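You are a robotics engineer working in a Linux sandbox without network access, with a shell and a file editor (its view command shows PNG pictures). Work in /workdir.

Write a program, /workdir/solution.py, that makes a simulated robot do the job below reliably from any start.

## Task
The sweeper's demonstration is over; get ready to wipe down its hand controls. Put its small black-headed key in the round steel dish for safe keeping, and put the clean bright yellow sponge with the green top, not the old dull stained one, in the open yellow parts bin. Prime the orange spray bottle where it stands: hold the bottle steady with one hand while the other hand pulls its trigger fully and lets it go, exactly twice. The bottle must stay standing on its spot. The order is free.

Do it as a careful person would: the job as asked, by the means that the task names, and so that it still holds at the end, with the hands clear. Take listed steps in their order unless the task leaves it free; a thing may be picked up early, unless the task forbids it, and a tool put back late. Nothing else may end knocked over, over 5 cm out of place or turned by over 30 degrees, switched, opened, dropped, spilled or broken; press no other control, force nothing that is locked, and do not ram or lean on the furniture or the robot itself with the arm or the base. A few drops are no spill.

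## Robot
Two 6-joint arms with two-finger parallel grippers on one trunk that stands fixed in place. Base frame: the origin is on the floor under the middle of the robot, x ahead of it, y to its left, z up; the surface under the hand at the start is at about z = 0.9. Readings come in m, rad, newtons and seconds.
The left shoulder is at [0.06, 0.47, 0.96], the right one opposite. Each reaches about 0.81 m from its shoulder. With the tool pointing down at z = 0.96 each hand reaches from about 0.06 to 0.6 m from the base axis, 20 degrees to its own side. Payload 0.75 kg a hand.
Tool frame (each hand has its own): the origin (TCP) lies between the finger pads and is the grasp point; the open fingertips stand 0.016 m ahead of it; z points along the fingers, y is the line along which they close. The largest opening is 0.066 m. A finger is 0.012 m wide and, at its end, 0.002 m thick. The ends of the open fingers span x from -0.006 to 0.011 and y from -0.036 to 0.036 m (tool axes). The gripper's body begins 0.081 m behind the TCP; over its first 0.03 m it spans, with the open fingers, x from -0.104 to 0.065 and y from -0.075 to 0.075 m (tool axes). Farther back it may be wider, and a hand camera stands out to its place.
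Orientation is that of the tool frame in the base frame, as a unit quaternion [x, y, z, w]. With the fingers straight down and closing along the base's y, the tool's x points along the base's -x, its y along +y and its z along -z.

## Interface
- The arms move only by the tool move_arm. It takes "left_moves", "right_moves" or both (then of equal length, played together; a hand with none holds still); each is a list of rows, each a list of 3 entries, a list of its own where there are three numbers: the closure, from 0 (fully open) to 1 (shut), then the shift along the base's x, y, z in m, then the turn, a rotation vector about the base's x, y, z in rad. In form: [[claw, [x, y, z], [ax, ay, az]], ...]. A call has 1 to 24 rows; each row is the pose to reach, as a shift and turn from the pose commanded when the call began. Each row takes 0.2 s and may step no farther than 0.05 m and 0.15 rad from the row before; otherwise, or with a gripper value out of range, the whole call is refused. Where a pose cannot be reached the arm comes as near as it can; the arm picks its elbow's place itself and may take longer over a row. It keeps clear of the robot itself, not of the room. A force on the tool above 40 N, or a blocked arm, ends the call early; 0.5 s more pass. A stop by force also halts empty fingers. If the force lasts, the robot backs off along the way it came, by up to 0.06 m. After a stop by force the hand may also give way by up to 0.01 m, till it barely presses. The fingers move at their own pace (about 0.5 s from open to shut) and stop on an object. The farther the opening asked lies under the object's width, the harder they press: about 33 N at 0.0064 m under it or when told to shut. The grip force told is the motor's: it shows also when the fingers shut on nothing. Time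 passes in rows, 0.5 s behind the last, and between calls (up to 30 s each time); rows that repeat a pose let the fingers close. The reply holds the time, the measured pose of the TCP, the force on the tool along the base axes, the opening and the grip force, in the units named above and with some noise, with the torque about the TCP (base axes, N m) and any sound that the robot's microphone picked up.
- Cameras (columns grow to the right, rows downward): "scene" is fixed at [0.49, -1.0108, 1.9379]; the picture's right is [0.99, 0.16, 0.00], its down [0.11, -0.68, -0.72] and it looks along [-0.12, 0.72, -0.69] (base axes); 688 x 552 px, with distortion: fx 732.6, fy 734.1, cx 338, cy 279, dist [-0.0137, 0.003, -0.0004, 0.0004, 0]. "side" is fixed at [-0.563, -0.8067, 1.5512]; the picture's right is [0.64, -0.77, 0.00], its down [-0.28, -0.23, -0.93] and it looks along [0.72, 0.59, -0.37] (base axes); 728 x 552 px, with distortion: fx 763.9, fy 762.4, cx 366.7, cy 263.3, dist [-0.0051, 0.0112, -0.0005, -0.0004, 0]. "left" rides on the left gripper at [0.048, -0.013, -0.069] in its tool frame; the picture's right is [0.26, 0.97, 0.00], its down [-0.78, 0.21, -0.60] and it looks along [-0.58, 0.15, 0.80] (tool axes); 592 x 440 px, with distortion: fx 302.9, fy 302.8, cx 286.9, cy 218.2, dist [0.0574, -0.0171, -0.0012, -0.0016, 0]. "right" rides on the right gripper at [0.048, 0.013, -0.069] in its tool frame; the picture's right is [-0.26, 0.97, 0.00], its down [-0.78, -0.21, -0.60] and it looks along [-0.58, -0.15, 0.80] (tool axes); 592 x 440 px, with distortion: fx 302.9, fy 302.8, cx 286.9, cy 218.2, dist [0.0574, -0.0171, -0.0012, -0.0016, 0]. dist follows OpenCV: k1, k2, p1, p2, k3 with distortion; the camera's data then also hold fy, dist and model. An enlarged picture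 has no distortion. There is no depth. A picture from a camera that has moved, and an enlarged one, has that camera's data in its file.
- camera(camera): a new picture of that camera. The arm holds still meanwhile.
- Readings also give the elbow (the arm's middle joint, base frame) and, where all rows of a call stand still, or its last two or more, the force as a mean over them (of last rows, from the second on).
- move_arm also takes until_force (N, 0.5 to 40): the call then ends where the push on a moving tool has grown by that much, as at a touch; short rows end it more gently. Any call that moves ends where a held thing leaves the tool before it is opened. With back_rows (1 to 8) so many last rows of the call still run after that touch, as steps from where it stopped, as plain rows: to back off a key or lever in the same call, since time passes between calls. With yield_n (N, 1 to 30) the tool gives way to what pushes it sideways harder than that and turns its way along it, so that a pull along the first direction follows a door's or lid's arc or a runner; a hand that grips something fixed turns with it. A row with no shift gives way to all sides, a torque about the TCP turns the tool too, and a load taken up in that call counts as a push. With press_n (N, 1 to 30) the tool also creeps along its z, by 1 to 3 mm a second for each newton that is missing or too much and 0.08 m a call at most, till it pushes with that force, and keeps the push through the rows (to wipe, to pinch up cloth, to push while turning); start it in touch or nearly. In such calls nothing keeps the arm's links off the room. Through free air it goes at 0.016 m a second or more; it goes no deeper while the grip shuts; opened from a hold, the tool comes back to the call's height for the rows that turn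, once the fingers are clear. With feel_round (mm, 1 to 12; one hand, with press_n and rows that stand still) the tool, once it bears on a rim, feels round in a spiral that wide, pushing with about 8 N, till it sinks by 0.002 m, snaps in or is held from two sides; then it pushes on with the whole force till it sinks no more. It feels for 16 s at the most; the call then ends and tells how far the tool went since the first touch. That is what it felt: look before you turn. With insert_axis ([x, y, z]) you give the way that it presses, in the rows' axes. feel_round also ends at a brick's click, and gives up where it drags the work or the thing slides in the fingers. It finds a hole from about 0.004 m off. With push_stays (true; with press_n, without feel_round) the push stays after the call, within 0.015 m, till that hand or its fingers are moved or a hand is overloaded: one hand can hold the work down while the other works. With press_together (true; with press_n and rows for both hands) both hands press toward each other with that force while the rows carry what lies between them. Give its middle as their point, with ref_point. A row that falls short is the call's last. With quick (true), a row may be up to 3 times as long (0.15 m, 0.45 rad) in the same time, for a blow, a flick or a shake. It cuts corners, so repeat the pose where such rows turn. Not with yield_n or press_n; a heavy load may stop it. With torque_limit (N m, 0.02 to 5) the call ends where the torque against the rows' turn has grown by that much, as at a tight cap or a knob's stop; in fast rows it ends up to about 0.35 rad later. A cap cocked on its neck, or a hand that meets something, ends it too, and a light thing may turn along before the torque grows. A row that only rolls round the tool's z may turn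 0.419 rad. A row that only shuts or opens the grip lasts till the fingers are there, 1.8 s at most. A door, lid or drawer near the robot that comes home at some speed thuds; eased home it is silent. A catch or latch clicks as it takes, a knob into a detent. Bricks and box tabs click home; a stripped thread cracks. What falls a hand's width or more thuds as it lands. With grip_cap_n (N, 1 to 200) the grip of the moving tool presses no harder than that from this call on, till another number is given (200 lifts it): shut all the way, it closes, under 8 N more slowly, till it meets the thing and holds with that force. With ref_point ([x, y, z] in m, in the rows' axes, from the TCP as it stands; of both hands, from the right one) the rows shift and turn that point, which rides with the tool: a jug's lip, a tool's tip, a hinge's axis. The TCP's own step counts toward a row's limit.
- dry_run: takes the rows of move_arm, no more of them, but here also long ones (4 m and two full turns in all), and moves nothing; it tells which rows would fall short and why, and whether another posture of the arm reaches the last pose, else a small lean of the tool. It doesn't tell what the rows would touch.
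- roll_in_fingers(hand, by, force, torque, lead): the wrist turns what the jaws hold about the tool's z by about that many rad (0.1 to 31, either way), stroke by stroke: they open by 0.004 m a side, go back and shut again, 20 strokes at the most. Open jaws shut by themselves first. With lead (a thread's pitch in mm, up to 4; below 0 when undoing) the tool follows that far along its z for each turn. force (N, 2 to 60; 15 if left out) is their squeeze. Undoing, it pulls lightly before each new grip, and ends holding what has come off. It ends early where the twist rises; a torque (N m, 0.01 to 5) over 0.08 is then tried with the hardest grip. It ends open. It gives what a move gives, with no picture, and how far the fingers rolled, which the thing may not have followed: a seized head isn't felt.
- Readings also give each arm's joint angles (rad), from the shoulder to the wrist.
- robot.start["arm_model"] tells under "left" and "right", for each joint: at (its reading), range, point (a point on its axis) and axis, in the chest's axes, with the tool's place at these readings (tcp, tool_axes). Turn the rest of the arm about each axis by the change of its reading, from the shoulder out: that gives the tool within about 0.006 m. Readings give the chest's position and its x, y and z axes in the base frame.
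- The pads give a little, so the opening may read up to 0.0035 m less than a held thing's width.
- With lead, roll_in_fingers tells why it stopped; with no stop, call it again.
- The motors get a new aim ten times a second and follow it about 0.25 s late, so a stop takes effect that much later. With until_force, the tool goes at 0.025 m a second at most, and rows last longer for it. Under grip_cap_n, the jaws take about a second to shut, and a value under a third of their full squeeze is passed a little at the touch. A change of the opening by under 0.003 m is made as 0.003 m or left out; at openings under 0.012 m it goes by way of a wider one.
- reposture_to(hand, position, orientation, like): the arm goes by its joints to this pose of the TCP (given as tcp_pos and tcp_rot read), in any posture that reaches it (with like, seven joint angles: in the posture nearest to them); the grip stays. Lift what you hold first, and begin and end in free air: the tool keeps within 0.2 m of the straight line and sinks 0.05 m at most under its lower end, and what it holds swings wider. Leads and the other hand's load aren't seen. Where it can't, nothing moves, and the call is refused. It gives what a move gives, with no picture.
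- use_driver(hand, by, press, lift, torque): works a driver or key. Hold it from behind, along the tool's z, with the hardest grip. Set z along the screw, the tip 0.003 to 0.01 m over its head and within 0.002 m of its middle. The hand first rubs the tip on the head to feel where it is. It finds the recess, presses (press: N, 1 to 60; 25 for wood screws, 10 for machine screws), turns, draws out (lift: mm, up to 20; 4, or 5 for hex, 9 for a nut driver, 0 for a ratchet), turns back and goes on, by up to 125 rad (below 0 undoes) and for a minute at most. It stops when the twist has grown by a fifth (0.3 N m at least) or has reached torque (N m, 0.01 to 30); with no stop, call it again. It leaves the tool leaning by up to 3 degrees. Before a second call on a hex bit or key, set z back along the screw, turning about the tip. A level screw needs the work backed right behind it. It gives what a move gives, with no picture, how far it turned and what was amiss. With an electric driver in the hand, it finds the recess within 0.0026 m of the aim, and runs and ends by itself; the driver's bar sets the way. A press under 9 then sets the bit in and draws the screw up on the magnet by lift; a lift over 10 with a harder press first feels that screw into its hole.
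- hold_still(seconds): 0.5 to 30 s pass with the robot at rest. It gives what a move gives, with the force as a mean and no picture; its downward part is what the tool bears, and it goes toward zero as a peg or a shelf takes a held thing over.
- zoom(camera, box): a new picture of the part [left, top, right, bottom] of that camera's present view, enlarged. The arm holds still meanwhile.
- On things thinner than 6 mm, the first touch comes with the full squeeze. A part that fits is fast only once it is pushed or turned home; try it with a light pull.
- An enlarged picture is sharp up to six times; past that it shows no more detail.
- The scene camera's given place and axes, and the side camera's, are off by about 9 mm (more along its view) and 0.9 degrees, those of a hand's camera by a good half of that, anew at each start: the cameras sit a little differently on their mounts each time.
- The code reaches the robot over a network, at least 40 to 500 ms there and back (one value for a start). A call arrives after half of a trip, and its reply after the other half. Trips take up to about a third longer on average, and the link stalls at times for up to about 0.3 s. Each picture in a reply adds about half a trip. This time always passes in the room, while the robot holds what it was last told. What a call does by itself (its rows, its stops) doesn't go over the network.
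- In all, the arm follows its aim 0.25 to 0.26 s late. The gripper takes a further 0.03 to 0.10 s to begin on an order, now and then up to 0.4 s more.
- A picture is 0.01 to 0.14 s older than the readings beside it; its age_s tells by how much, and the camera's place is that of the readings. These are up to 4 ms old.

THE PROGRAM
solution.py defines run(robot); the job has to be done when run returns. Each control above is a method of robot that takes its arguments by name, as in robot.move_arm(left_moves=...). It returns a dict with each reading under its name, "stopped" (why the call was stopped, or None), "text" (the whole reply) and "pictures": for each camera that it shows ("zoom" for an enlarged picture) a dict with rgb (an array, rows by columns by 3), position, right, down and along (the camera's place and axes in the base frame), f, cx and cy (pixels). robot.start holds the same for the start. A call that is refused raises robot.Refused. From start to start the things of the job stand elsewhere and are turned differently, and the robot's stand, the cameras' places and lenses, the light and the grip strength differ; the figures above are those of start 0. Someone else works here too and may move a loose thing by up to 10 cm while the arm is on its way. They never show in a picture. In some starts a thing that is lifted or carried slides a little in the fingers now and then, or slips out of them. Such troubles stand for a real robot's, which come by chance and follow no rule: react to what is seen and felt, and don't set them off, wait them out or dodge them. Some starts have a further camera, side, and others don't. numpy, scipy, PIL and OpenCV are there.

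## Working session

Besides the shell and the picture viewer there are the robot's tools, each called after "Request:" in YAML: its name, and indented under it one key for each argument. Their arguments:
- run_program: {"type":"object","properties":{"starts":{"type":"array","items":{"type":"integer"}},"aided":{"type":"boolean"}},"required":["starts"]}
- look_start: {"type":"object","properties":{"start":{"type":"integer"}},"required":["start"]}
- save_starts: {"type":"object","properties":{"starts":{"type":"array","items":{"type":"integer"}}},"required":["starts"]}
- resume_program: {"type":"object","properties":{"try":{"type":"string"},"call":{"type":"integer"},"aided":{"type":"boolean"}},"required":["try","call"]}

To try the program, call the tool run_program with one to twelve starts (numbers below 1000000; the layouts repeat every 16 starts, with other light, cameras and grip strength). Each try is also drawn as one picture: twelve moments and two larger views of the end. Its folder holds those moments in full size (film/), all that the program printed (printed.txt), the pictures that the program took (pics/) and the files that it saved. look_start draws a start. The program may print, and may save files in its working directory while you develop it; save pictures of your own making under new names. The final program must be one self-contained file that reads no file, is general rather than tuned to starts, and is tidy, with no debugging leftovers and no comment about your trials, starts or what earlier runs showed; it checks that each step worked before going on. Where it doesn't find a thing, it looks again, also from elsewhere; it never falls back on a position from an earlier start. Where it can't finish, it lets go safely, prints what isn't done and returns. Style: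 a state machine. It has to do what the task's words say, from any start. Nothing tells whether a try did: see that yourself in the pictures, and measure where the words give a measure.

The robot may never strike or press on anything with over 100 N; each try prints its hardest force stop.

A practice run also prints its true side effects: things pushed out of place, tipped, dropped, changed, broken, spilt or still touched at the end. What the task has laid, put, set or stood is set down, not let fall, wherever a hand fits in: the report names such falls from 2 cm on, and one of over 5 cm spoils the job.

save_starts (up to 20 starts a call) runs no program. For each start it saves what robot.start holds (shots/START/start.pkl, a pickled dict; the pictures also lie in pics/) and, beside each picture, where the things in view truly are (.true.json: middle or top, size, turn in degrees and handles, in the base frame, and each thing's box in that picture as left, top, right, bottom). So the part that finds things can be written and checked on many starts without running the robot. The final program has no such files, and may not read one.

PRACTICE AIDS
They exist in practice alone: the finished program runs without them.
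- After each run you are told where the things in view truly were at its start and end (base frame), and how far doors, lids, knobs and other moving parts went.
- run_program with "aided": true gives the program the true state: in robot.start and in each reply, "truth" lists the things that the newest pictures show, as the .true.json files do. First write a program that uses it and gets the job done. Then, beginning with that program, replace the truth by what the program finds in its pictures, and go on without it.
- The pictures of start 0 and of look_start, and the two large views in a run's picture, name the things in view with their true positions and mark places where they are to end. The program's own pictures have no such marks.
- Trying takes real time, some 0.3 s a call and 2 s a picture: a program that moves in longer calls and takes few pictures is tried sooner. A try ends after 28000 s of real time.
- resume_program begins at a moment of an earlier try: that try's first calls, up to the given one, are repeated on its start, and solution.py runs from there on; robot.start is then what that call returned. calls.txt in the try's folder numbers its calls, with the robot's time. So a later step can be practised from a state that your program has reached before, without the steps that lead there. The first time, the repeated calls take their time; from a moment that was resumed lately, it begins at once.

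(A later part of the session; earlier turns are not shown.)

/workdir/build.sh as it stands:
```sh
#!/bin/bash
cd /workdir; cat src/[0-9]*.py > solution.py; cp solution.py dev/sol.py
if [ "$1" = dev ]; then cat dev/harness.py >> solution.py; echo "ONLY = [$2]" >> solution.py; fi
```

```bash
cd /workdir && cat src/70_rig.py
```

```text
# ---------------------------------------------------------------- the robot and what it knows of the room

CAMERA_ERROR = np.array([10 * MM] * 3 + [0.7 * DEG] * 3)
PICTURE_ERROR = np.array([0.6 * MM] * 3 + [0.2 * DEG] * 3)
SHAPE_ERROR = np.array([0.5 * MM, 0.5 * MM, 0.7 * DEG, 0.7 * MM, 0.5 * DEG, 0.5 * DEG])
CAMERA_AT = np.array([0.048, 0.0, -0.069])
CAMERA_CLEAR_RAY = np.array([-np.sin(21 * DEG), 0.0, np.cos(21 * DEG)])
MOVING_RANGE = 0.16
LOOKOUTS = ((0.45, 0.35), (0.42, 0.15), (0.45, -0.02), (0.62, 0.1), (0.62, 0.35))


def own_motions(pose):
    """Small shifts of a frame and turns about its origin, as columns of a shift and a turn about the origin."""
    return np.hstack([np.eye(6)[:, :3], turns_about([pose[:3, 3]] * 3, np.eye(3))])


def lookouts(hand):
    """Places on the table for a hand to look at, from its own side inwards."""
    return np.array(LOOKOUTS) * [1, np.sign(SHOULDER[hand.side][1])]


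class Rig:
    """The hands, the cameras, and the map of the things."""

    def __init__(self, robot):
        self.robot, self.atlas, self.clicks = robot, Atlas(), 0
        self.shapes = {}        # of the things that are mapped
        self.vouched = set()    # those that a hand's camera has seen at their present places
        self.hands = {side: Hand(side, self) for side in SHOULDER}
        self.fixed_cameras = [camera for camera in robot.start['pictures'] if camera not in self.hands]
        for camera in self.fixed_cameras:
            self.atlas.put(camera, np.zeros(6), CAMERA_ERROR)
        for hand in self.hands.values():
            hand.note(robot.start)

    def call(self, control, **arguments):
        try:
            reply = getattr(self.robot, control)(**arguments)
        except self.robot.Refused as refusal:
            raise Setback(f'{control} was refused ({refusal})')
        for hand in self.hands.values():
            if f'{hand.side}_joint angles' in reply:
                hand.note(reply)
        self.clicks += str(reply.get('heard')).count('click')
        return reply

    def take_clicks(self):
        """How many clicks were heard since this was last asked."""
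        clicks, self.clicks = self.clicks, 0
        return clicks

    def picture(self, camera):
        return self.call('camera', camera=camera)['pictures'][camera]

    def view(self, camera, picture=None, past_load=True):
        view = View(picture or self.picture(camera), camera)
        self.aim(view)
        for hand in self.hands.values():
            if camera == hand.side:
                view.block(posed(hand.pose, fingers(hand.width) + (hand.load if past_load else [])))
            else:
                view.block(hand.solid(), rim=3)
        return view

    def aim(self, view):
        """Puts the view's camera where it is believed to be."""
        if view.camera in self.hands:
            hand = self.hands[view.camera]
            view.pose, view.slopes = hand.correction() @ view.given, hand.slopes()
        else:
            view.pose, view.slopes = moved(view.given, self.atlas[view.camera]), own_motions(view.given)
        view.doubt = self.atlas.doubt({view.camera: view.slopes})

    def relative_slopes(self, view, name):
        motion = motion_at(standing(self.atlas[name])[:3, 3])
        return {name: np.eye(6)[:, :3], view.camera: -motion @ view.slopes}

    def learn(self, view, name, sighting):
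        """Adds a sighting to the map, unless it disagrees with it; a convincing one is then entered anew."""
        shape, origin = sighting.shape, standing(sighting.spot)[:3, 3]
        shake = motion_at(origin) @ own_motions(view.pose) * PICTURE_ERROR
        stretch = motion_at(origin)[:, :3] @ (origin - view.pose[:3, 3]) * 0.01
        blur = np.linalg.inv(np.eye(6) + sighting.information @ (
            shake @ shake.T + np.outer(stretch, stretch) + np.diag(SHAPE_ERROR ** 2)))
        for limit in (40, np.inf) if convincing(sighting) else (25,):
            if limit == np.inf or self.shapes.get(name) is not shape:
                self.shapes[name] = shape
                self.atlas.put(name, sighting.spot[:3], (0.1, 0.1, 1.0))
                self.vouched.discard(name)
            miss = sighting.spot - np.append(self.atlas[name], np.zeros(3))
            miss[2] = wrap(miss[2], shape.period) if shape.period else 0
            pull = sighting.information @ miss + sighting.pull
            if self.atlas.update(self.relative_slopes(view, name), blur @ sighting.information, blur @ pull, limit):
                self.aim(view)
                if view.camera in self.hands and convincing(sighting):
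                    self.vouched.add(name)
                return True
        return False

    def forget(self, name):
        self.shapes.pop(name, None)
        self.atlas.forget(name)

    def frame_of(self, name):
        return standing(self.atlas[name])

    def distance(self, points, hand, ignored=()):
        """The least distance of each row of points from the mapped things and from the other arm."""
        solids = [(shape.field, self.frame_of(name)) for name, shape in self.shapes.items()
                  if shape.field and name not in ignored]
        for other in self.hands.values():
            if other is not hand:
                solids += zip(ARM_FIELDS, other.frames(other.joints))
        return np.min([field.nearest(pose, points) for field, pose in solids], 0)

    def refit(self, view, name):
        """Looks for a mapped thing where it is believed to be; also tells how much of it should be in sight."""
        shape, spot = self.shapes[name], self.atlas[name]
        in_sight = view.shows(np.vstack(shape.at(spot)[0])).mean()
        if in_sight < 0.1:
            return None, in_sight
        spread = np.sqrt(np.trace(self.atlas.doubt(self.relative_slopes(view, name))[:2, :2]))
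        return match(view, shape, spot, min(0.01 + 2.5 * spread, 0.06), spot[2]), in_sight

    def closer(self, view, shape, place):
        """An enlarged view of a small thing at the place, or the view itself if it shows enough."""
        middle = np.append(place[:2], TABLE_Z)
        pixels = shape.extent * view.f / view.local(middle)[2]
        if pixels > 60:
            return view
        half = max(2.2 * pixels, 55)
        centre = np.clip(view.project(middle), half, view.size - half)
        window = [int(value) for value in (*(centre - half), *(centre + half))]
        return self.view(view.camera, self.call('zoom', camera=view.camera, box=window)['pictures']['zoom'])

    def seek(self, view, name, anywhere):
        """Searches the view for a thing, anywhere or as far as it may have been moved, and maps it."""
        for shape in THINGS[name]:
            for sighting in search(view, shape)[:3]:
                if not anywhere and np.linalg.norm(sighting.spot[:2] - self.atlas[name][:2]) > MOVING_RANGE:
                    continue
                source = view
                if shape.marker and sighting.score > 0.3:
                    source = self.closer(view, shape, sighting.spot)
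                    sighting = match(source, shape, sighting.spot, shape.extent / 2)
                if convincing(sighting):
                    self.learn(source, name, sighting)
                    self.aim(view)
                    return sighting
        return None

    def study(self, view, wanted=()):
        """Brings the map up to date from a view, the nearest things first. Gives the sightings by their names."""
        def remoteness(name):
            if name not in self.shapes:
                return np.inf
            return np.linalg.norm(view.local(np.append(self.atlas[name][:2], TABLE_Z + self.shapes[name].middle)))

        seen = {}
        for name in sorted(THINGS, key=remoteness):
            sighting, in_sight = self.refit(view, name) if name in self.shapes else (None, 1.0)
            if not (plausible(sighting) and self.learn(view, name, sighting)):
                missed = name in wanted or name in FIXTURES and in_sight > 0.5
                sighting = self.seek(view, name, name in wanted or name not in self.shapes) if missed else None
            if sighting:
                seen[name] = sighting
                if name in FIXTURES:
                    view.block(sum(self.shapes[name].at(self.atlas[name]), []), rim=0)
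        return seen

    def look(self, camera, *wanted):
        return self.study(self.view(camera), wanted)

    def glance(self):
        """Checks with the fixed cameras that nothing has been moved into the way."""
        before = {name: self.atlas[name][:2] for name in FIXTURES if name in self.shapes}
        for camera in self.fixed_cameras:
            seen = self.look(camera)
            if all(convincing(seen.get(name)) for name in FIXTURES[:3]):
                break
        for name, place in before.items():
            if np.linalg.norm(self.atlas[name][:2] - place) > 0.025:
                raise Setback(f'the {name} has been moved')

    def watch(self, hand, name, cameras=(), good=plausible):
        """Looks at a thing that the hand is closing in on; it has to be about where it was."""
        before = inverse(hand.pose) @ self.frame_of(name)
        if not any(good(self.look(camera, name).get(name)) for camera in (hand.side, *cameras)):
            raise OutOfSight(f'the {name} is not to be seen')
        change = gap(before, inverse(hand.pose) @ self.frame_of(name))
        if np.linalg.norm(change[:3]) > 0.02 or np.linalg.norm(change[3:]) > 12 * DEG:
            raise Setback(f'the {name} is not where it was')

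    def clear_ray(self, hand):
        """Where the hand's camera sees best past the fingers and their load, in the tool's axes, and by what
        factor it has to stand farther off than an empty hand."""
        if not hand.load:
            return CAMERA_CLEAR_RAY, 1.0
        view = self.view(hand.side)
        room = distance_transform_edt(np.pad(view.blocked == 0, 1))[1:-1, 1:-1]
        row, column = np.unravel_index(room.argmax(), room.shape)
        ray = hand.pose[:3, :3].T @ view.pose[:3, :3] @ [column - view.centre[0], row - view.centre[1], view.f]
        return ray / np.linalg.norm(ray), np.clip(0.33 * view.f / room.max(), 1.0, 1.25)

    def face(self, hand, target, distance):
        """Takes the hand to where its camera sees a point from about that distance."""
        ray, factor = self.clear_ray(hand)
        ahead = np.arctan2(*(target - SHOULDER[hand.side])[1::-1])
        azimuth, dip, roll, scale = grid(ahead + np.arange(-60, 61, 30) * DEG, np.arange(30, 91, 10) * DEG,
                                         np.arange(-120, 121, 30) * DEG, (1.0, 1.2, 1.5))
        turns = tool_turn(azimuth, dip, roll)
        rays = turns @ ray
        eyes = target - factor * distance * scale[:, None] * rays
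        sight_lines = target + (eyes - target)[:, None] * np.linspace(0.3, 1, 12)[:, None]
        poses = frame(turns, eyes - turns @ CAMERA_AT)
        costs = (2 * (scale - 1) + 2 * (1 + rays[:, 2]) + crowding(self.distance(sight_lines, hand), 0.03)
                 + 0.5 * hand.wrist_turn(poses))
        hand.travel(poses[hand.choose([poses], costs, ROUTE_MARGIN + 0.01, floor=0.02)])

    def visit(self, hand, name):
        """Looks at a mapped thing from close by; tells whether it was seen."""
        for _ in range(2):
            shape, before = self.shapes[name], self.atlas[name]
            self.face(hand, np.append(before[:2], TABLE_Z + shape.middle), 0.14 + 0.9 * shape.extent)
            if name not in self.look(hand.side, name):
                return False
            if np.linalg.norm(self.atlas[name][:2] - before[:2]) < 0.04:
                break
        return True

    def find(self, hand, name, hints=()):
        """Gets a thing before the hand's camera: by the map, by the fixed cameras or by going over the table."""
        if name in self.shapes and self.visit(hand, name):
            return
        for camera in self.fixed_cameras:
            if name in self.look(camera, name) and self.visit(hand, name):
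                return
        for place in [*hints, *lookouts(hand)]:
            self.face(hand, np.append(place, TABLE_Z), 0.42)
            if name in self.look(hand.side, name) and self.visit(hand, name):
                return
        raise Setback(f'the {name} was not found')

    def calibrate(self, hand):
        """Finds out how the hand's camera sits on its mount; tells whether the fingers showed well enough."""
        views, openings = [], []
        for opening in (0.03, FULL_OPENING):
            hand.grip(opening)
            picture = self.picture(hand.side)
            views.append(View(picture, correction=inverse(forward(hand.side, hand.reading)[0])))
            openings.append(hand.width)
        given = views[0].pose
        mount, support = fit_mount(views, openings)
        hand.mount_fix = mount @ inverse(given)
        if support > 0.6:
            self.study(self.view(hand.side, picture))
        return support > 0.6
```

```bash
cd /workdir && cat src/80_errands.py
```

```text
# ---------------------------------------------------------------- taking a thing to its container

class Errand:
    """What the key and the sponge have in common. Poses are kept in the frame of the thing that they refer to."""
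    thing = container = side = solid = entry_height = None

    def __init__(self, rig):
        self.rig, self.hand, self.done = rig, rig.hands[self.side], False
        self.hints = []         # where the thing may lie if it is not where it is mapped
        self.taken_at = None    # the tool's pose when it took the thing
        self.hold = None        # the tool's pose in the frame of the held thing
        self.way_down = None    # the tool's pose for setting it down, in the frame of the container

    def faults(self):
        return [] if self.done else [f'the {self.thing} is not in the {self.container}']

    def on_thing(self, pose):
        return self.rig.frame_of(self.thing) @ pose

    def on_container(self, pose):
        return self.rig.frame_of(self.container) @ pose

    def seat(self, hold):
        self.hold, self.hand.load = hold, posed(inverse(hold), self.solid)

    def take_over(self):
        """The thing is in the fingers: it leaves the map and becomes the hand's load."""
        self.seat(inverse(self.rig.frame_of(self.thing)) @ self.hand.pose)
        self.rig.forget(self.thing)
        with suppress(Slip):
            self.hand.rise(0.04, 0.01)
        self.check_hold()

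    def check_hold(self):
        if not self.holding():
            raise Setback(f'the {self.thing} is not in the fingers')

    def carry_over(self):
        """Brings the thing over the container. If that has been moved, or may have been, the hand looks for it anew."""
        hand, rig = self.hand, self.rig
        hand.rise(TABLE_Z + self.entry_height - hand.pose[2, 3])
        rig.glance()
        in_doubt = self.container not in rig.vouched
        if in_doubt:
            rig.find(hand, self.container)
        self.way_down = self.plan_way_down()
        hand.travel(hand.above(self.on_container(self.way_down), self.entry_height))
        self.check_hold()
        try:
            rig.watch(hand, self.container, rig.fixed_cameras, convincing)
        except OutOfSight:
            if not in_doubt:
                rig.vouched.discard(self.container)
                raise

    def put_back(self):
        """Takes the held thing down to the table where it came from."""
        hand = self.hand
        hand.travel(hand.above(self.taken_at, 0.04))
        hand.slide(self.taken_at, pace=0.006)

    def let_go(self):
        """Opens the fingers and lifts them clear of whatever they may be among."""
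        hand = self.hand
        if hand.load:
            self.hints, hand.load = [hand.pose[:2, 3]], []
        hand.grip(FULL_OPENING)
        hand.rise(TABLE_Z + self.entry_height - hand.pose[2, 3])


class KeyErrand(Errand):
    thing, container, side = 'key', 'dish', 'left'
    solid, entry_height = [np.vstack(KEY.parts)], 0.075
    OPENING = 0.044

    def holding(self):
        return 0.004 < self.hand.width < 0.036 and self.hand.squeeze > 5

    def pick(self):
        """Pinches the head across its width, with the fingertips down on the table."""
        hand = self.hand
        flip, skew, pitch, lean = grid((0, np.pi), np.arange(-45, 46, 9) * DEG, np.arange(-48, 49, 8) * DEG,
                                       np.array([-5, 0, 5]) * DEG)
        turns = about(2, flip + skew) @ about(0, lean) @ tool_turn(0, np.pi / 2 + pitch)
        tips = np.vstack(fingers(0.03, [FINGER_END])) - FINGERTIP
        grasps = tip_at(turns, 0.0, 0.0, -(turns[:, 2] @ tips.T).min(1))
        poses = self.on_thing(grasps)
        costs = (skew / 0.45) ** 2 + (pitch / 0.9) ** 2 + (lean / 0.12) ** 2
        grasp = grasps[hand.choose([hand.above(poses, h) for h in (0, 0.03, 0.06)], costs, 0.025, opening=self.OPENING)]
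        hand.grip(self.OPENING)
        hand.travel(hand.above(self.on_thing(grasp), 0.055))
        self.rig.watch(hand, 'key')
        hand.settle(hand.above(self.on_thing(grasp), 0.016), 2.5 * MM)
        self.rig.watch(hand, 'key')
        self.taken_at = self.on_thing(grasp)
        hand.descend(self.taken_at)
        hand.grip(0.0)
        self.check_hold()
        self.take_over()

    def plan_way_down(self):
        hand = self.hand
        yaw, x, y, tilt = grid(np.arange(0, 360, 15) * DEG, *[np.array([-15, 0, 15]) * MM] * 2, np.array([-15, 0, 15]) * DEG)
        lying = frame(about(2, yaw) @ about(1, tilt), np.column_stack([x, y, DISH_FLOOR + 0.012 * abs(tilt)]))
        ways = lying @ frame(origin=(-0.01, 0, 0)) @ self.hold
        poses = self.on_container(ways)
        costs = (np.hypot(x, y) / 0.03) ** 2 + (tilt / 0.2) ** 2 + hand.wrist_turn(poses)
        stages = [hand.above(poses, h) for h in (0, 0.03, self.entry_height)]
        return ways[hand.choose(stages, costs, 0.022, opening=self.OPENING)]

    def set_down(self):
        hand, pose = self.hand, self.on_container(self.way_down)
        hand.slide(hand.above(pose, 0.04), hand.above(pose, 0.012))
        hand.settle(pose, 3 * MM, pace=0.004, tries=3)
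        if hand.pose[2, 3] > pose[2, 3] + 0.012:
            raise Setback('the key does not come down to the floor of the dish')
        hand.grip(self.OPENING)
        hand.load = []
        hand.rise(self.entry_height)

    def lies_inside(self, view):
        """Whether the floor of the dish shows a dark patch of the size of the key's head."""
        floor = view.stamp(posed(self.on_container(np.eye(4)), [oval(60, 60, 4)])) > view.blocked
        head = view.stamp(posed(self.on_container(np.eye(4)), [KEY_HEAD])).sum()
        if floor.sum() < 5 * head:
            return False
        brightness = view.rgb.mean(2)
        patches = (floor & (brightness < 0.55 * np.median(brightness[floor]))).astype(np.uint8)
        kernel = cv2.getStructuringElement(cv2.MORPH_ELLIPSE, (int(0.45 * np.sqrt(head)) | 1,) * 2)
        stats = cv2.connectedComponentsWithStats(cv2.morphologyEx(patches, cv2.MORPH_OPEN, kernel))[2]
        return any(0.5 * head < area < 1.6 * head for area in stats[1:, cv2.CC_STAT_AREA])


class SpongeErrand(Errand):
    """The sponge is as wide as the open jaws, so it is pinched by an edge: one finger digs in under its side
    while the other presses on its top."""
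    thing, container, side = 'sponge', 'bin', 'right'
    solid, entry_height = [SPONGE_BLOCK], 0.15
    OPENING = 0.026

    def holding(self):
        return self.hand.width < 0.04 and self.hand.squeeze > 2.5

    def check_hold(self):
        """Also fits the sponge to the hand's picture, which tells how it now sits in the fingers."""
        super().check_hold()
        hand, level = self.hand, standing(np.zeros(3))
        view = self.rig.view(hand.side, past_load=False)
        view.pose = level @ self.hold @ inverse(hand.pose) @ view.pose
        slack = own_motions(level) * ([12 * MM] * 3 + [12 * DEG] * 3)
        view.doubt = slack @ slack.T
        sighting = match(view, SPONGE, np.zeros(2), 0.025, 0.0)
        if plausible(sighting):
            self.seat(inverse(standing(sighting.spot)) @ level @ self.hold)

    def pick(self):
        hand = self.hand
        face, roll, dip, skew, tilt, along = grid(np.arange(4), (-np.pi / 2, np.pi / 2), np.array([50, 55, 60]) * DEG,
                                                  *[np.arange(-20, 21, 10) * DEG] * 2, np.array([-12, 0, 12]) * MM)
        turns = about(2, skew) @ about(1, tilt) @ tool_turn(np.pi / 2, dip, roll)
        across = turns[:, :, 1] * np.sign(turns[:, 2, 1:2])
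        side = -SPONGE_SIZE[1 - face % 2] / 2

        def lower_finger_at(inside, height, opening):
            tips = tip_at(turns, along - 0.02 * across[:, 0], side + inside, height + 5 * MM * abs(np.sin(tilt)))
            return frame(about(2, face * np.pi / 2)) @ shifted(tips, across * opening / 2)

        ways = np.array([lower_finger_at(-10 * MM, 14 * MM, FULL_OPENING), lower_finger_at(-5 * MM, 0, FULL_OPENING),
                         lower_finger_at(-2 * MM, 0, 0.052), lower_finger_at(13 * MM, 0, 0.034)])
        poses = self.on_thing(ways)
        costs = (1.5 * (face % 2) + ((dip - 54 * DEG) / 0.2) ** 2 + (skew / 0.45) ** 2 + (tilt / 0.4) ** 2
                 + (along / 0.025) ** 2)
        way = ways[:, hand.choose([hand.above(poses[0], 0.04), *poses], costs, 0.022, touching=['sponge'])]
        hand.travel(hand.above(self.on_thing(way[0]), 0.04))
        self.rig.watch(hand, 'sponge')
        hand.settle(self.on_thing(way[0]), 3 * MM)
        self.rig.watch(hand, 'sponge')
        hand.descend(self.on_thing(way[1]), 2 * MM)
        self.taken_at = self.on_thing(way[3])
        with suppress(Slip):
            hand.slide(self.on_thing(way[2]), pace=0.004, opening=0.052)
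            hand.slide(self.taken_at, pace=0.002, opening=0.034)
        hand.grip(self.OPENING)
        self.take_over()

    def plan_way_down(self):
        """The hand has to stand nearly upright in the bin, so the sponge comes down on its far edge."""
        hand = self.hand
        ahead = np.arctan2(self.hold[1, 2], self.hold[0, 2])
        heading, x, y, tip, pitch = grid(np.arange(0, 360, 15) * DEG, np.arange(-60, 61, 20) * MM, np.arange(-12, 13, 12) * MM,
                                         np.arange(10, 41, 10) * DEG, np.arange(-12, 13, 12) * DEG)
        turns = about(2, heading) @ about(1, tip) @ about(0, pitch) @ about(2, -ahead)
        middle = np.array([0, 0, SPONGE_SIZE[2] / 2])
        height = abs(turns[:, 2]) @ SPONGE_SIZE / 2
        ways = frame(turns, np.column_stack([x, y, BIN_FLOOR + height]) - turns @ middle) @ self.hold
        poses = self.on_container(ways)
        costs = ((height - middle[2]) / 0.015) ** 2 + hand.wrist_turn(poses) + (x / 0.08) ** 2
        return ways[hand.choose([hand.above(poses, h) for h in (0, 0.05, 0.1)], costs, 0.025)]

    def set_down(self):
        hand = self.hand
        down = self.on_container(self.way_down)
        down = shifted(down, (TABLE_Z + BIN_FLOOR - carry(down, hand.load[0])[:, 2].min()) * UP)
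        hand.slide(*[hand.above(down, h) for h in (0.12, 0.08, 0.05)], pace=0.015)
        hand.settle(hand.above(down, 0.05), 3 * MM, tries=2)
        for _ in range(3):
            with suppress(Slip):
                hand.slide(hand.above(down, 0.02), down, pace=0.008)
                hand.descend(down, 2 * MM)
            hand.grip(FULL_OPENING)
            hand.load = []
            hand.rise(0.03, 0.01)
            if not self.clings():
                break

    def clings(self):
        """Whether the sponge moves when the open fingers are shut a little."""
        before = self.rig.view(self.hand.side)
        self.hand.grip(0.036)
        after = self.rig.view(self.hand.side)
        self.hand.grip(FULL_OPENING)
        changed = sum((one.colour(green) * other.colour(yellow))[(one.blocked | other.blocked) == 0].sum()
                      for one, other in ((before, after), (after, before)))
        return changed > 0.04 * before.colour(green).sum() + 100

    def lies_inside(self, view):
        """Whether the sponge's green shows low down in the bin."""
        pose = self.on_container(np.eye(4))
        low_down = view.stamp(posed(pose, [box((-112, 112), (-68, 68), (4, 60))]))
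        opening = view.stamp(posed(pose, [box((-112, 112), (-70, 70), [125])]))
        whole = view.stamp(posed(pose, SPONGE.parts)).sum()
        return (view.colour(green)[(low_down & opening) > view.blocked] > 0.5).sum() > 0.15 * whole
```

```bash
cd /workdir && cat src/85_priming.py src/90_job.py; cat dev/harness.py tr.sh
```

```text
# ---------------------------------------------------------------- priming the bottle

class Priming:
    """One hand holds the bottle under its neck. The other comes from the side, with one finger behind the
    collar and one before the trigger, and pulls by shutting. Poses are kept in the bottle's frame."""
    PULLS = 2
    STANDOFF, GAP = 0.075, 0.028
    COLLAR_RADIUS, TRIGGER_FRONT, TRIGGER_STROKE, PULL_HEIGHT = 16.5 * MM, 46 * MM, 13 * MM, 214 * MM

    def __init__(self, rig):
        self.rig, self.pulls = rig, 0
        self.holder = self.puller = self.hold = self.straddle = None
        self.engaged = []       # the hands that are at the bottle
        self.spot = None        # where the bottle stood when it was taken hold of
        self.unmoved = True

    @property
    def done(self):
        return self.pulls >= self.PULLS

    def faults(self):
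        checks = {f'the trigger was pulled {self.pulls} times, not {self.PULLS}': self.pulls == self.PULLS,
                  'the bottle is not seen standing on its spot': self.unmoved}
        return [fault for fault, passed in checks.items() if not passed]

    def on_bottle(self, pose):
        return self.rig.frame_of('bottle') @ pose

    def straddles(self):
        """The finger's upper edge bears on the trigger; the lower it lies, the less force the pull takes."""
        side, skew, dip, roll = grid((-1, 1), np.arange(-24, 31, 6) * DEG, np.arange(-6, 25, 6) * DEG, (0, np.pi))
        turns = tool_turn(side * (np.pi / 2 + skew), dip, roll)
        front = self.TRIGGER_FRONT * np.cos(skew) + 6 * MM * abs(np.sin(skew))
        depth = 7 * MM + np.maximum(0, -self.TRIGGER_FRONT * np.sin(skew))
        middle = (front - self.COLLAR_RADIUS) / 2 + 1 * MM
        height = self.PULL_HEIGHT - 5 * MM - (depth + 6 * MM) * np.tan(dip + FINGER_TAPER)
        poses = tip_at(turns, middle * np.cos(skew) - depth * np.sin(skew),
                       side * (middle * np.sin(skew) + depth * np.cos(skew)), height)
        under_head = HEAD_FIELD.nearest(np.eye(4), carry(poses, finger_skin(FULL_OPENING)))
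        return poses, ((skew - 10 * DEG) / 0.3) ** 2 + (dip / 0.5) ** 2 + crowding(under_head, 0.009)

    def holds(self):
        azimuth, dip, roll, height = grid(np.arange(0, 360, 10) * DEG, np.arange(-10, 31, 10) * DEG, (0, np.pi),
                                          np.array([138, 150, 162, 174, 184]) * MM)
        poses = backed(frame(tool_turn(azimuth, dip, roll), np.outer(height, UP)), 4 * MM)
        ovalness = ramp(height, 0.18, 0.14)
        tips = carry(poses, finger_skin(0.034))
        by_trigger = TRIGGER_FIELD.nearest(np.eye(4), tips)
        return poses, 5 * ovalness * np.sin(azimuth) ** 2 + (dip / 0.7) ** 2 + crowding(by_trigger, 0.015)

    def plan(self):
        """Picks the hands and their poses."""
        (straddles, straddle_costs), (holds, hold_costs) = self.straddles(), self.holds()

        def shortlist(hand, poses, costs, count):
            stages = [backed(self.on_bottle(poses), back) for back in (0, self.STANDOFF / 2, self.STANDOFF)]
            return hand.ranked(stages, costs, 0.025, count, touching=['bottle'])

        puller_skin = np.vstack([HAND_SKIN, finger_skin(FULL_OPENING)])
        best = (np.inf,)
        for holder, puller in itertools.permutations(self.rig.hands.values()):
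            pulling = shortlist(puller, straddles, straddle_costs, 25)
            for hold_cost, hold in shortlist(holder, holds, hold_costs, 150) if pulling else ():
                costs, index = map(np.array, zip(*pulling))
                if hold_cost + costs[0] >= best[0]:
                    break
                apart = np.minimum(*[ARM_FIELDS[0].nearest(holds[hold], carry(backed(straddles[index], back), puller_skin))
                                     for back in (0, self.STANDOFF / 2)])
                costs = np.where(apart > 0.008, hold_cost + costs + crowding(apart, 0.032), np.inf)
                if costs.min() < best[0]:
                    best = (costs.min(), holder, puller, holds[hold], straddles[index[costs.argmin()]])
        if len(best) == 1:
            raise Setback('the hands find no room at the bottle')
        _, self.holder, self.puller, self.hold, self.straddle = best

    def stand_by(self, hand, pose):
        hand.grip(FULL_OPENING)
        hand.travel(backed(self.on_bottle(pose), self.STANDOFF))
        self.rig.watch(hand, 'bottle')

    def take_hold(self):
        hand = self.holder
        self.rig.take_clicks()
        self.stand_by(self.puller, self.straddle)
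        self.stand_by(hand, self.hold)
        self.engaged, self.spot = [hand], self.rig.atlas['bottle']
        hand.settle(backed(self.on_bottle(self.hold), 0.03), 3 * MM)
        self.rig.watch(hand, 'bottle')
        hand.settle(self.on_bottle(self.hold), 1.5 * MM, pace=0.008)
        hand.grip(0.0, 20)
        self.check_hold()
        self.rig.atlas.loosen('bottle', (2 * MM, 2 * MM, 3 * DEG))

    def check_hold(self):
        if not (0.022 < self.holder.width < 0.055 and self.holder.squeeze > 8):
            raise Setback('the bottle is not held')

    def reach_trigger(self):
        hand = self.puller
        self.rig.watch(hand, 'bottle')
        self.engaged = [hand, self.holder]
        for tolerance in (3 * MM, 1.2 * MM):
            hand.settle(backed(self.on_bottle(self.straddle), self.GAP), tolerance)
            self.rig.watch(hand, 'bottle')
        hand.settle(self.on_bottle(self.straddle), 1.5 * MM, pace=0.005)
        self.rig.watch(hand, 'bottle')
        hand.settle(self.on_bottle(self.straddle), 2 * MM, pace=0.005, tries=2)
        self.check_hold()
        self.pulls += self.rig.take_clicks()

    def follow_trigger(self, share):
        """Shifts the hand by a share of the trigger's stroke, so that shutting leaves the bottle unmoved."""
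        self.puller.nudge(np.eye(6)[1] * -np.sign(self.straddle[0, 1]) * share * self.TRIGGER_STROKE)

    def pull(self):
        """Shuts on the trigger. A pull that has begun is carried through, since it counts once it has clicked."""
        hand = self.puller
        with suppress(Setback):
            self.follow_trigger(0.5)
        for force in (20, 200, 200):
            with suppress(Setback):
                hand.grip(0.0, force)
        home = 0.038 < hand.width < 0.055 and hand.squeeze > 12
        self.pulls += max(self.rig.take_clicks(), home)
        if not home:
            raise Setback('the trigger was not pulled home')

    def release(self):
        """Opens, and draws the fingers back from the trigger."""
        hand = self.puller
        hand.grip(FULL_OPENING)
        self.follow_trigger(-0.5)
        hand.slide(backed(self.on_bottle(self.straddle), self.GAP), pace=0.006)

    def let_go(self):
        """The hands leave the bottle the way they came, the one at the trigger first."""
        while self.engaged:
            hand = self.engaged[0]
            hand.grip(FULL_OPENING)
            pose = self.on_bottle(self.hold if hand is self.holder else self.straddle)
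            hand.slide(backed(pose, self.STANDOFF), pace=0.008)
            self.engaged.pop(0)
            self.pulls += self.rig.take_clicks()

    def check_bottle(self):
        rig = self.rig
        seen = any('bottle' in rig.look(camera, 'bottle') for camera in (self.holder.side, *rig.fixed_cameras))
        self.unmoved = seen and np.linalg.norm(rig.atlas['bottle'][:2] - self.spot[:2]) < 0.03


# ---------------------------------------------------------------- the job

class State(Enum):
    SURVEY = auto()
    CALIBRATE = auto()
    CHOOSE = auto()
    FIND = auto()
    PICK = auto()
    CARRY = auto()
    SET_DOWN = auto()
    PUT_BACK = auto()
    PLAN_PRIMING = auto()
    HOLD_BOTTLE = auto()
    REACH_TRIGGER = auto()
    PULL = auto()
    RELEASE = auto()
    LET_GO = auto()
    RECOVER = auto()
    GIVE_UP = auto()
    REPORT = auto()
    DONE = auto()


class Job:
    """Each state is the method of its name, which returns the next state. A Setback leads to RECOVER."""
    PATIENCE = 7    # setbacks after which a chore is left; twice as many end the job

    def __init__(self, robot):
        self.rig = Rig(robot)
        self.priming = Priming(self.rig)
        self.chores = [KeyErrand(self.rig), SpongeErrand(self.rig), self.priming]
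        self.chore, self.setbacks = None, Counter()

    def run(self):
        state = State.SURVEY
        while state is not State.DONE:
            state = self.step(state)

    def step(self, state):
        try:
            return getattr(self, state.name.lower())()
        except Setback as setback:
            print(f'{state.name}: {setback}')
            self.setbacks[self.chore] += 1
            return State.RECOVER if self.setbacks[self.chore] < 2 * self.PATIENCE else State.GIVE_UP

    def worth_trying(self, chore):
        return not chore.done and self.setbacks[chore] < self.PATIENCE

    def survey(self):
        rig = self.rig
        for camera in rig.fixed_cameras:
            rig.study(rig.view(camera, rig.robot.start['pictures'][camera]), {'sponge'} - set(rig.shapes))
        return State.CALIBRATE

    def calibrate(self):
        """Where the fingers do not stand out from what lies behind them, the hand tries again over the table."""
        for hand in self.rig.hands.values():
            for place in lookouts(hand)[:3]:
                if self.rig.calibrate(hand):
                    break
                self.rig.face(hand, np.append(place, TABLE_Z), 0.3)
        return State.CHOOSE

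    def choose(self):
        chore = next(filter(self.worth_trying, self.chores), None)
        if chore is not self.chore:
            for hand in self.rig.hands.values():
                hand.rest()
        if chore is None:
            return State.REPORT
        self.chore = chore
        return State.PLAN_PRIMING if chore is self.priming else State.FIND

    def find(self):
        """Looks into the container, and for the thing if it is not there."""
        rig, errand = self.rig, self.chore
        if 'bottle' not in rig.shapes:
            rig.find(errand.hand, 'bottle')
        rig.find(errand.hand, errand.container)
        errand.done = errand.lies_inside(rig.view(errand.side))
        if errand.done:
            return State.CHOOSE
        rig.find(errand.hand, errand.thing, errand.hints)
        return State.PICK

    def pick(self):
        self.chore.pick()
        return State.CARRY

    def carry(self):
        self.chore.carry_over()
        return State.SET_DOWN

    def set_down(self):
        self.chore.set_down()
        self.chore.let_go()
        return State.FIND

    def put_back(self):
        self.chore.put_back()
        self.chore.let_go()
        return State.CHOOSE

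    def plan_priming(self):
        for hand in self.rig.hands.values():
            hand.rest()
        for hand in self.rig.hands.values():
            self.rig.find(hand, 'bottle')
            hand.rest()
        self.priming.plan()
        return State.HOLD_BOTTLE

    def hold_bottle(self):
        self.priming.take_hold()
        return State.REACH_TRIGGER

    def reach_trigger(self):
        self.priming.reach_trigger()
        return State.LET_GO if self.priming.done else State.PULL

    def pull(self):
        self.priming.pull()
        return State.RELEASE

    def release(self):
        self.priming.release()
        return State.LET_GO if self.priming.done else State.REACH_TRIGGER

    def let_go(self):
        if self.priming.engaged:
            self.priming.let_go()
            self.priming.check_bottle()
        return State.CHOOSE

    def recover(self):
        if self.chore is None:
            return State.CALIBRATE
        if self.chore is self.priming:
            return State.LET_GO
        if self.chore.hand.load and self.chore.holding():
            return State.CARRY if self.worth_trying(self.chore) else State.PUT_BACK
        self.chore.let_go()
        return State.CHOOSE

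    def give_up(self):
        for hand in self.rig.hands.values():
            with suppress(Setback):
                hand.grip(FULL_OPENING)
                hand.load = []
                hand.rest()
        return State.REPORT

    def report(self):
        faults = [fault for chore in self.chores for fault in chore.faults()]
        print('Not done: ' + '; '.join(faults) if faults else 'The job is done.')
        return State.DONE


def run(robot):
    Job(robot).run()


# ================= development harness
import pickle, time, traceback
_trace = open('trace.txt', 'w', buffering=1)
def _t(*a): print(*a, file=_trace)
class _Rec:
    def __init__(s, robot):
        s.r, s.start, s.Refused, s.log, s.n, s.clock, s.fmax, s.last = robot, robot.start, robot.Refused, [], 0, 0, 0, robot.start
    def __getattr__(s, n):
        def f(**k):
            r = getattr(s.r, n)(**k); s.n += 1; s.clock = r.get('clock', s.clock); s.last = r
            s.log.append((n, k, {a: b for a, b in r.items() if a != 'pictures'}))
            if n == 'move_arm':
                side = 'left' if 'left_moves' in k else 'right'; F = np.linalg.norm(r[side + '_force']); s.fmax = max(s.fmax, F)
                extra = [l for l in r['text'].split('\n') if any(w in l for w in ('sound', 'short', 'heard', 'near', 'clear'))]
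                _t('  #%d %s %d rows tcp %s w %.1f g %.0f F %.0f q %s %s %s' % (s.n, side[0], len(k[side + '_moves']), np.round(r[side + '_tcp_pos'], 3), r[side + '_gripper_width'] * 1000, r[side + '_grip_force'], F, np.round(np.delete(r[side + '_joint angles'], 2) * JOINT_SIGNS[side], 2), ' | '.join(extra), (r['stopped'] or '')[:90]))
            else:
                _t('  #%d %s %s' % (s.n, n, k.get('camera', '')), *[(t['centre'], t.get('yaw'), t.get('tilt')) for t in r.get('truth', []) if t['name'] == 'sponge'])
            return r
        return f
_step, _learn, _study, _refit, _settle, _ranked, _mount = Job.step, Rig.learn, Rig.study, Rig.refit, Hand.settle, Hand.ranked, fit_mount
def step(self, state):
    r = self.rig.robot; _t('== %s %s at call %d, %.0f s' % (state.name, type(self.chore).__name__, r.n, r.clock))
    nxt = _step(self, state)
    if nxt is State.RECOVER: _t('!! setback')
    return nxt
def learn(self, view, name, g):
    d = g.spot - np.append(self.atlas[name], [0, 0, 0]) if name in self.shapes else g.spot * 0
    new = name not in self.shapes; _draw(view, g, (0, 255, 255)); ok = _learn(self, view, name, g)
    _t('     %s%s %.2f %.2f %.0f [%.1f %.1f %.1f|%.1f %.1f %.1f] at %.3f %.3f %.0f %s' % (name, ' NEW' * new, g.score, g.seen, g.support, *(d[[0, 1, 3]] * 1000), *(wrap(d[[4, 5, 2]]) / DEG), *g.spot[:2], wrap(g.spot[2]) / DEG, 'chi %s' % _chi[:] + ('' if ok else ' GATED'))); _chi.clear()
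    return ok
_chi = []; _update = Atlas.update
def update(self, slopes, information, pull, limit=np.inf):
    w = np.linalg.inv(np.eye(6) + information @ self.doubt(slopes)) @ pull
    _chi.append(int(w @ np.linalg.lstsq(information, pull, rcond=1e-7)[0])); return _update(self, slopes, information, pull, limit)
Atlas.update = update
_holding, _match = SpongeErrand.check_hold, match
def holding(self):
    global match
    def m(view, *a):
        g = _match(view, *a)
        if g: _draw(view, g, (0, 255, 255)); cv2.imwrite('fit_%03d_held.jpg' % self.rig.robot.n, view.dbg[..., ::-1])
        _t('     held fit', g and '%.2f %.2f %.0f' % (g.score, g.seen, g.support), g and (g.spot / [MM, MM, DEG, MM, DEG, DEG]).round()); return g
    match = m
    try: ok = _holding(self)
    finally: match = _match
    _t('     held', ok, 'centre in tool', (carry(inverse(self.hold), np.array([[0, 0, .016]]))[0] * 1000).round(1)); return ok
SpongeErrand.check_hold = holding
_clings = SpongeErrand.clings
def clings(self):
    c = _clings(self); _t('     clings', c); return c
SpongeErrand.clings = clings
def _inside(cls):
    f = cls.lies_inside
    def g(self, view):
        c = f(self, view); _t('     inside', c); return c
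    cls.lies_inside = g
_inside(KeyErrand); _inside(SpongeErrand)
def _draw(view, g, col):
    if not hasattr(view, 'dbg'):
        view.dbg = np.clip(view.rgb, 0, 255).astype(np.uint8); view.dbg[view.blocked > 0, 2] |= 64
    for p in view.project(outline(view, *g.shape.at(g.spot), 3)[0]): cv2.circle(view.dbg, tuple(int(x) for x in np.clip(np.rint(p), -999, 9999)), 1, col, -1)
def refit(self, view, name):
    g, s = _refit(self, view, name)
    if s >= 0.1 and not plausible(g):
        _t('     (%s? %s in sight %.2f)' % (name, g and '%.2f %.2f %.0f' % (g.score, g.seen, g.support), s))
        if g: _draw(view, g, (255, 0, 255))
    return g, s
def study(self, view, wanted=()):
    n = self.robot.n; seen = _study(self, view, wanted)
    cv2.imwrite('fit_%03d_%s.jpg' % (n, view.camera), getattr(view, 'dbg', view.rgb.clip(0, 255).astype(np.uint8))[..., ::-1]); return seen
def settle(self, pose, *a, **k):
    _settle(self, pose, *a, **k); _t('     settle miss (tool)', (self.pose[:3, :3].T @ gap(self.pose, pose)[:3] * 1000).round(1))
def ranked(self, stages, costs, margin, count=1, **c):
    t = time.time(); f = _ranked(self, stages, costs, margin, count, **c)
    if f:
        q = self.joints_for(np.array(stages)[:, f[0][1]])
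        _t('     plan %s cost %.2f own %.2f clear %s q %s %.1fs' % (self.side, f[0][0], costs[f[0][1]], (self.clearance(q, **c) * 1000).round(), q[0].round(2), time.time() - t))
    else: _t('     plan none')
    return f
def fit_mount(v, o):
    m, s = _mount(v, o); _t('     mount support %.2f' % s); return m, s
Job.step, Rig.learn, Rig.study, Rig.refit, Hand.settle, Hand.ranked = step, learn, study, refit, settle, ranked
def run(robot):
    r = _Rec(robot); job = Job(r)
    if ONLY: job.chores = [job.chores[k] for k in ONLY]; Job.PATIENCE = 4
    try: job.run()
    finally:
        print('max force %.0f' % r.fmax, 'heard', [(i + 1, l[2]['heard']) for i, l in enumerate(r.log) if 'heard' in l[2]]); pickle.dump(r.log, open('log.pkl', 'wb'))

PROBE = False
_pull = Priming.pull
def pull(self):
    if PROBE and self.pulls == 0:
        h = self.puller; self.follow_trigger(0.5); out = []
        for cap in (8, 11, 14, 17, 20, 200):
            h.grip(0.0, cap); h.grip(0.0, cap); c = self.rig.call('camera', camera=h.side)
            out.append('%.1f/%.0f/%s' % (h.width * 1000, h.squeeze, [t['now'] for t in c['truth'] if t['name'] == 'degreaser spray trigger']))
        P = self.straddle; print('az %.0f dip %.0f' % (np.arctan2(P[1, 2], P[0, 2]) / DEG, -np.arcsin(P[2, 2]) / DEG), *out); self.rig.take_clicks(); self.pulls = 1
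    else: _pull(self)
Priming.pull = pull
#!/bin/bash
# tr.sh run from to : trace lines between two call numbers (fixtures seen by fixed cameras left out)
awk -v a=$2 -v b=$3 '/^  #/{n=substr($1,2)+0; fx=($3=="scene"||$3=="side")} /^==/{fx=0} n>=a && n<=b && !(fx && /^ +\(?(bin|dish|bottle)\?? / && !/GATED|NEW|, [0-9]+\]/)' runs/$1/trace.txt | grep -v "other bottle" | cut -c1-${4:-150}
```

```bash
cd /workdir && ./build.sh dev && tail -2 solution.py
```

```text
Priming.pull = pull
ONLY = []
```

Request:
run_program:
  starts: [10,11,12,13,14,15]

```text
start 10: the program ran to its end; ended at 213 s after 195 calls; force stops 0; side effects: none; picture: runs/025_start10/film.png
truly, at the start (base frame, m): sweeper key middle [0.42, 0.249, 0.903], turned -180.0 degrees; steel parts dish middle [0.545, 0.459, 0.921], turned 165.0 degrees; sponge middle [0.492, -0.048, 0.916]; parts bin middle [0.445, -0.228, 0.962], turned 87.0 degrees; degreaser spray middle [0.487, 0.167, 1.035], turned -178.0 degrees; degreaser spray trigger middle [0.524, 0.169, 1.125], turned to -0.0 degrees (shut 0.0, open 20.0); glass cleaner spray trigger middle [0.636, -0.383, 1.125], turned to -0.0 degrees (shut 0.0, open 20.0); glass cleaner spray middle [0.67, -0.37, 1.035], turned 20.0 degrees
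truly, at the end (base frame, m): sweeper key middle [0.541, 0.455, 0.917], turned -165.0 degrees; steel parts dish middle [0.541, 0.458, 0.921], turned 166.0 degrees; sponge middle [0.462, -0.231, 0.92]; parts bin middle [0.445, -0.228, 0.962], turned 87.0 degrees; degreaser spray middle [0.489, 0.17, 1.035], turned -162.0 degrees; degreaser spray trigger middle [0.524, 0.182, 1.125], turned to -0.0 degrees (shut 0.0, open 20.0); glass cleaner spray trigger middle [0.636, -0.383, 1.125], turned to -0.0 degrees (shut 0.0, open 20.0); glass cleaner spray middle [0.67, -0.37, 1.035], turned 20.0 degrees
truly, parts that move: degreaser spray trigger turns from 0 (shut) to 20 (open) degrees: -0 at the start, -0 to 20 on the way, -0 at the end; glass cleaner spray trigger turns from 0 (shut) to 20 (open) degrees: -0 at the start, -0 to -0 on the way, -0 at the end
PICK: the key is not to be seen
The job is done.
max force 25 heard [(160, 'click'), (175, 'click')]

start 11: the program ran to its end; ended at 281 s after 223 calls; force stops 0; side effects: none; picture: runs/025_start11/film.png
truly, at the start (base frame, m): sweeper key middle [0.52, 0.249, 0.903], turned -180.0 degrees; steel parts dish middle [0.557, 0.464, 0.921], turned -149.0 degrees; sponge middle [0.546, -0.036, 0.916]; parts bin middle [0.549, -0.237, 0.962], turned -12.0 degrees; degreaser spray middle [0.51, 0.157, 1.035], turned -54.0 degrees; degreaser spray trigger middle [0.488, 0.187, 1.125], turned to -0.0 degrees (shut 0.0, open 20.0); glass cleaner spray trigger middle [0.736, -0.383, 1.125], turned to -0.0 degrees (shut 0.0, open 20.0)
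truly, at the end (base frame, m): sweeper key middle [0.554, 0.46, 0.917], turned -164.0 degrees; steel parts dish middle [0.557, 0.464, 0.921], turned -149.0 degrees; sponge middle [0.554, -0.201, 0.92]; parts bin middle [0.549, -0.237, 0.962], turned -12.0 degrees; degreaser spray middle [0.522, 0.144, 1.035], turned -56.0 degrees; degreaser spray trigger middle [0.502, 0.174, 1.125], turned to -0.0 degrees (shut 0.0, open 20.0)
truly, parts that move: degreaser spray trigger turns from 0 (shut) to 20 (open) degrees: -0 at the start, -0 to 20 on the way, -0 at the end; glass cleaner spray trigger turns from 0 (shut) to 20 (open) degrees: -0 at the start, -0 to -0 on the way, -0 at the end
HOLD_BOTTLE: the bottle is not to be seen
The job is done.
max force 34 heard [(188, 'click'), (203, 'click')]

start 12: the program ran to its end; ended at 222 s after 185 calls; force stops 0; side effects: none; picture: runs/025_start12/film.png
truly, at the start (base frame, m): sweeper key middle [0.47, 0.199, 0.903], turned -180.0 degrees; steel parts dish middle [0.585, 0.321, 0.921], turned -169.0 degrees; sponge middle [0.586, -0.124, 0.916]; parts bin middle [0.491, -0.364, 0.962], turned -158.0 degrees; degreaser spray middle [0.614, 0.007, 1.035], turned 66.0 degrees; degreaser spray trigger middle [0.599, -0.027, 1.125], turned to -0.0 degrees (shut 0.0, open 20.0); glass cleaner spray trigger middle [0.686, -0.433, 1.125], turned to -0.0 degrees (shut 0.0, open 20.0)
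truly, at the end (base frame, m): sweeper key middle [0.583, 0.32, 0.917], turned -162.0 degrees; steel parts dish middle [0.585, 0.321, 0.921], turned -169.0 degrees; sponge middle [0.479, -0.328, 0.92]; parts bin middle [0.491, -0.364, 0.962], turned -158.0 degrees; degreaser spray middle [0.614, 0.007, 1.035], turned 66.0 degrees; degreaser spray trigger middle [0.599, -0.027, 1.125], turned to -0.0 degrees (shut 0.0, open 20.0); glass cleaner spray trigger middle [0.686, -0.433, 1.125], turned to -0.0 degrees (shut 0.0, open 20.0)
truly, parts that move: degreaser spray trigger turns from 0 (shut) to 20 (open) degrees: -0 at the start, -0 to 20 on the way, -0 at the end; glass cleaner spray trigger turns from 0 (shut) to 20 (open) degrees: -0 at the start, -0 to -0 on the way, -0 at the end
The job is done.
max force 40 heard [(151, 'click'), (167, 'click')]

start 13: the program ran to its end; ended at 268 s after 226 calls; force stops 0; side effects: none; picture: runs/025_start13/film.png
truly, at the start (base frame, m): sweeper key middle [0.42, 0.149, 0.903], turned -180.0 degrees; steel parts dish middle [0.527, 0.328, 0.921], turned -158.0 degrees; sponge middle [0.441, -0.034, 0.916]; parts bin middle [0.404, -0.375, 0.962], turned 0.0 degrees; degreaser spray middle [0.587, -0.03, 1.035], turned -79.0 degrees; degreaser spray trigger middle [0.58, 0.006, 1.125], turned to -0.0 degrees (shut 0.0, open 20.0); glass cleaner spray trigger middle [0.636, -0.483, 1.125], turned to -0.0 degrees (shut 0.0, open 20.0); glass cleaner spray middle [0.67, -0.47, 1.035], turned 20.0 degrees; measuring jug middle [0.69, 0.57, 0.972], turned -80.0 degrees
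truly, at the end (base frame, m): sweeper key middle [0.528, 0.326, 0.917], turned -122.0 degrees; steel parts dish middle [0.527, 0.328, 0.921], turned -158.0 degrees; sponge middle [0.414, -0.407, 0.92]; parts bin middle [0.404, -0.375, 0.962], turned 0.0 degrees; degreaser spray middle [0.588, -0.032, 1.035], turned -77.0 degrees; degreaser spray trigger middle [0.58, 0.004, 1.125], turned to -0.0 degrees (shut 0.0, open 20.0); glass cleaner spray trigger middle [0.636, -0.483, 1.125], turned to -0.0 degrees (shut 0.0, open 20.0)
truly, parts that move: degreaser spray trigger turns from 0 (shut) to 20 (open) degrees: -0 at the start, -0 to 20 on the way, -0 at the end; glass cleaner spray trigger turns from 0 (shut) to 20 (open) degrees: -0 at the start, -0 to -0 on the way, -0 at the end
PICK: the key is not where it was
PICK: the key is not in the fingers
HOLD_BOTTLE: the bottle is not where it was
The job is done.
max force 29 heard [(193, 'click'), (208, 'click')]

start 14: the program ran to its end; ended at 212 s after 178 calls; force stops 0; side effects: none; picture: runs/025_start14/film.png
truly, at the start (base frame, m): sweeper key middle [0.47, 0.149, 0.903], turned -180.0 degrees; steel parts dish middle [0.591, 0.278, 0.921], turned 134.0 degrees; sponge middle [0.6, -0.136, 0.916]; parts bin middle [0.527, -0.409, 0.962], turned 173.0 degrees; degreaser spray middle [0.558, 0.065, 1.035], turned -33.0 degrees; degreaser spray trigger middle [0.527, 0.085, 1.125], turned to -0.0 degrees (shut 0.0, open 20.0); glass cleaner spray trigger middle [0.686, -0.483, 1.125], turned to -0.0 degrees (shut 0.0, open 20.0)
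truly, at the end (base frame, m): sweeper key middle [0.593, 0.276, 0.917], turned -136.0 degrees; steel parts dish middle [0.591, 0.278, 0.921], turned 134.0 degrees; sponge middle [0.517, -0.459, 0.92]; parts bin middle [0.527, -0.409, 0.962], turned 173.0 degrees; degreaser spray middle [0.558, 0.064, 1.035], turned -44.0 degrees; degreaser spray trigger middle [0.531, 0.09, 1.125], turned to -0.0 degrees (shut 0.0, open 20.0); glass cleaner spray trigger middle [0.686, -0.483, 1.125], turned to -0.0 degrees (shut 0.0, open 20.0)
truly, parts that move: degreaser spray trigger turns from 0 (shut) to 20 (open) degrees: -0 at the start, -0 to 20 on the way, -0 at the end; glass cleaner spray trigger turns from 0 (shut) to 20 (open) degrees: -0 at the start, -0 to -0 on the way, -0 at the end
The job is done.
max force 34 heard [(145, 'click'), (158, 'click')]

start 15: the program ran to its end; ended at 278 s after 201 calls; force stops 1, the hardest at 40 N; side effects: none; picture: runs/025_start15/film.png
truly, at the start (base frame, m): sweeper key middle [0.42, 0.249, 0.903], turned -180.0 degrees; steel parts dish middle [0.526, 0.262, 0.921], turned 91.0 degrees; sponge middle [0.423, -0.066, 0.916]; parts bin middle [0.421, -0.291, 0.962], turned 170.0 degrees; degreaser spray middle [0.529, 0.064, 1.035], turned 156.0 degrees; degreaser spray trigger middle [0.563, 0.049, 1.125], turned to -0.0 degrees (shut 0.0, open 20.0); glass cleaner spray trigger middle [0.636, -0.383, 1.125], turned to -0.0 degrees (shut 0.0, open 20.0); glass cleaner spray middle [0.67, -0.37, 1.035], turned 20.0 degrees
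truly, at the end (base frame, m): sweeper key middle [0.524, 0.267, 0.917], turned -100.0 degrees; steel parts dish middle [0.526, 0.262, 0.921], turned 91.0 degrees; sponge middle [0.434, -0.302, 0.92]; parts bin middle [0.421, -0.291, 0.962], turned 170.0 degrees; degreaser spray middle [0.53, 0.063, 1.035], turned 156.0 degrees; degreaser spray trigger middle [0.564, 0.048, 1.125], turned to -0.0 degrees (shut 0.0, open 20.0); glass cleaner spray trigger middle [0.636, -0.383, 1.125], turned to -0.0 degrees (shut 0.0, open 20.0)
truly, parts that move: degreaser spray trigger turns from 0 (shut) to 20 (open) degrees: -0 at the start, -0 to 20 on the way, -0 at the end; glass cleaner spray trigger turns from 0 (shut) to 20 (open) degrees: -0 at the start, -0 to -0 on the way, -0 at the end
PICK: the left hand was stopped in row 1 (left hand): the force on the tool passed its limit at 40 N (the readings are from after the stop); the commanded pose is now the measured one
The job is done.
max force 29 heard [(164, 'click'), (178, 'click')]
```

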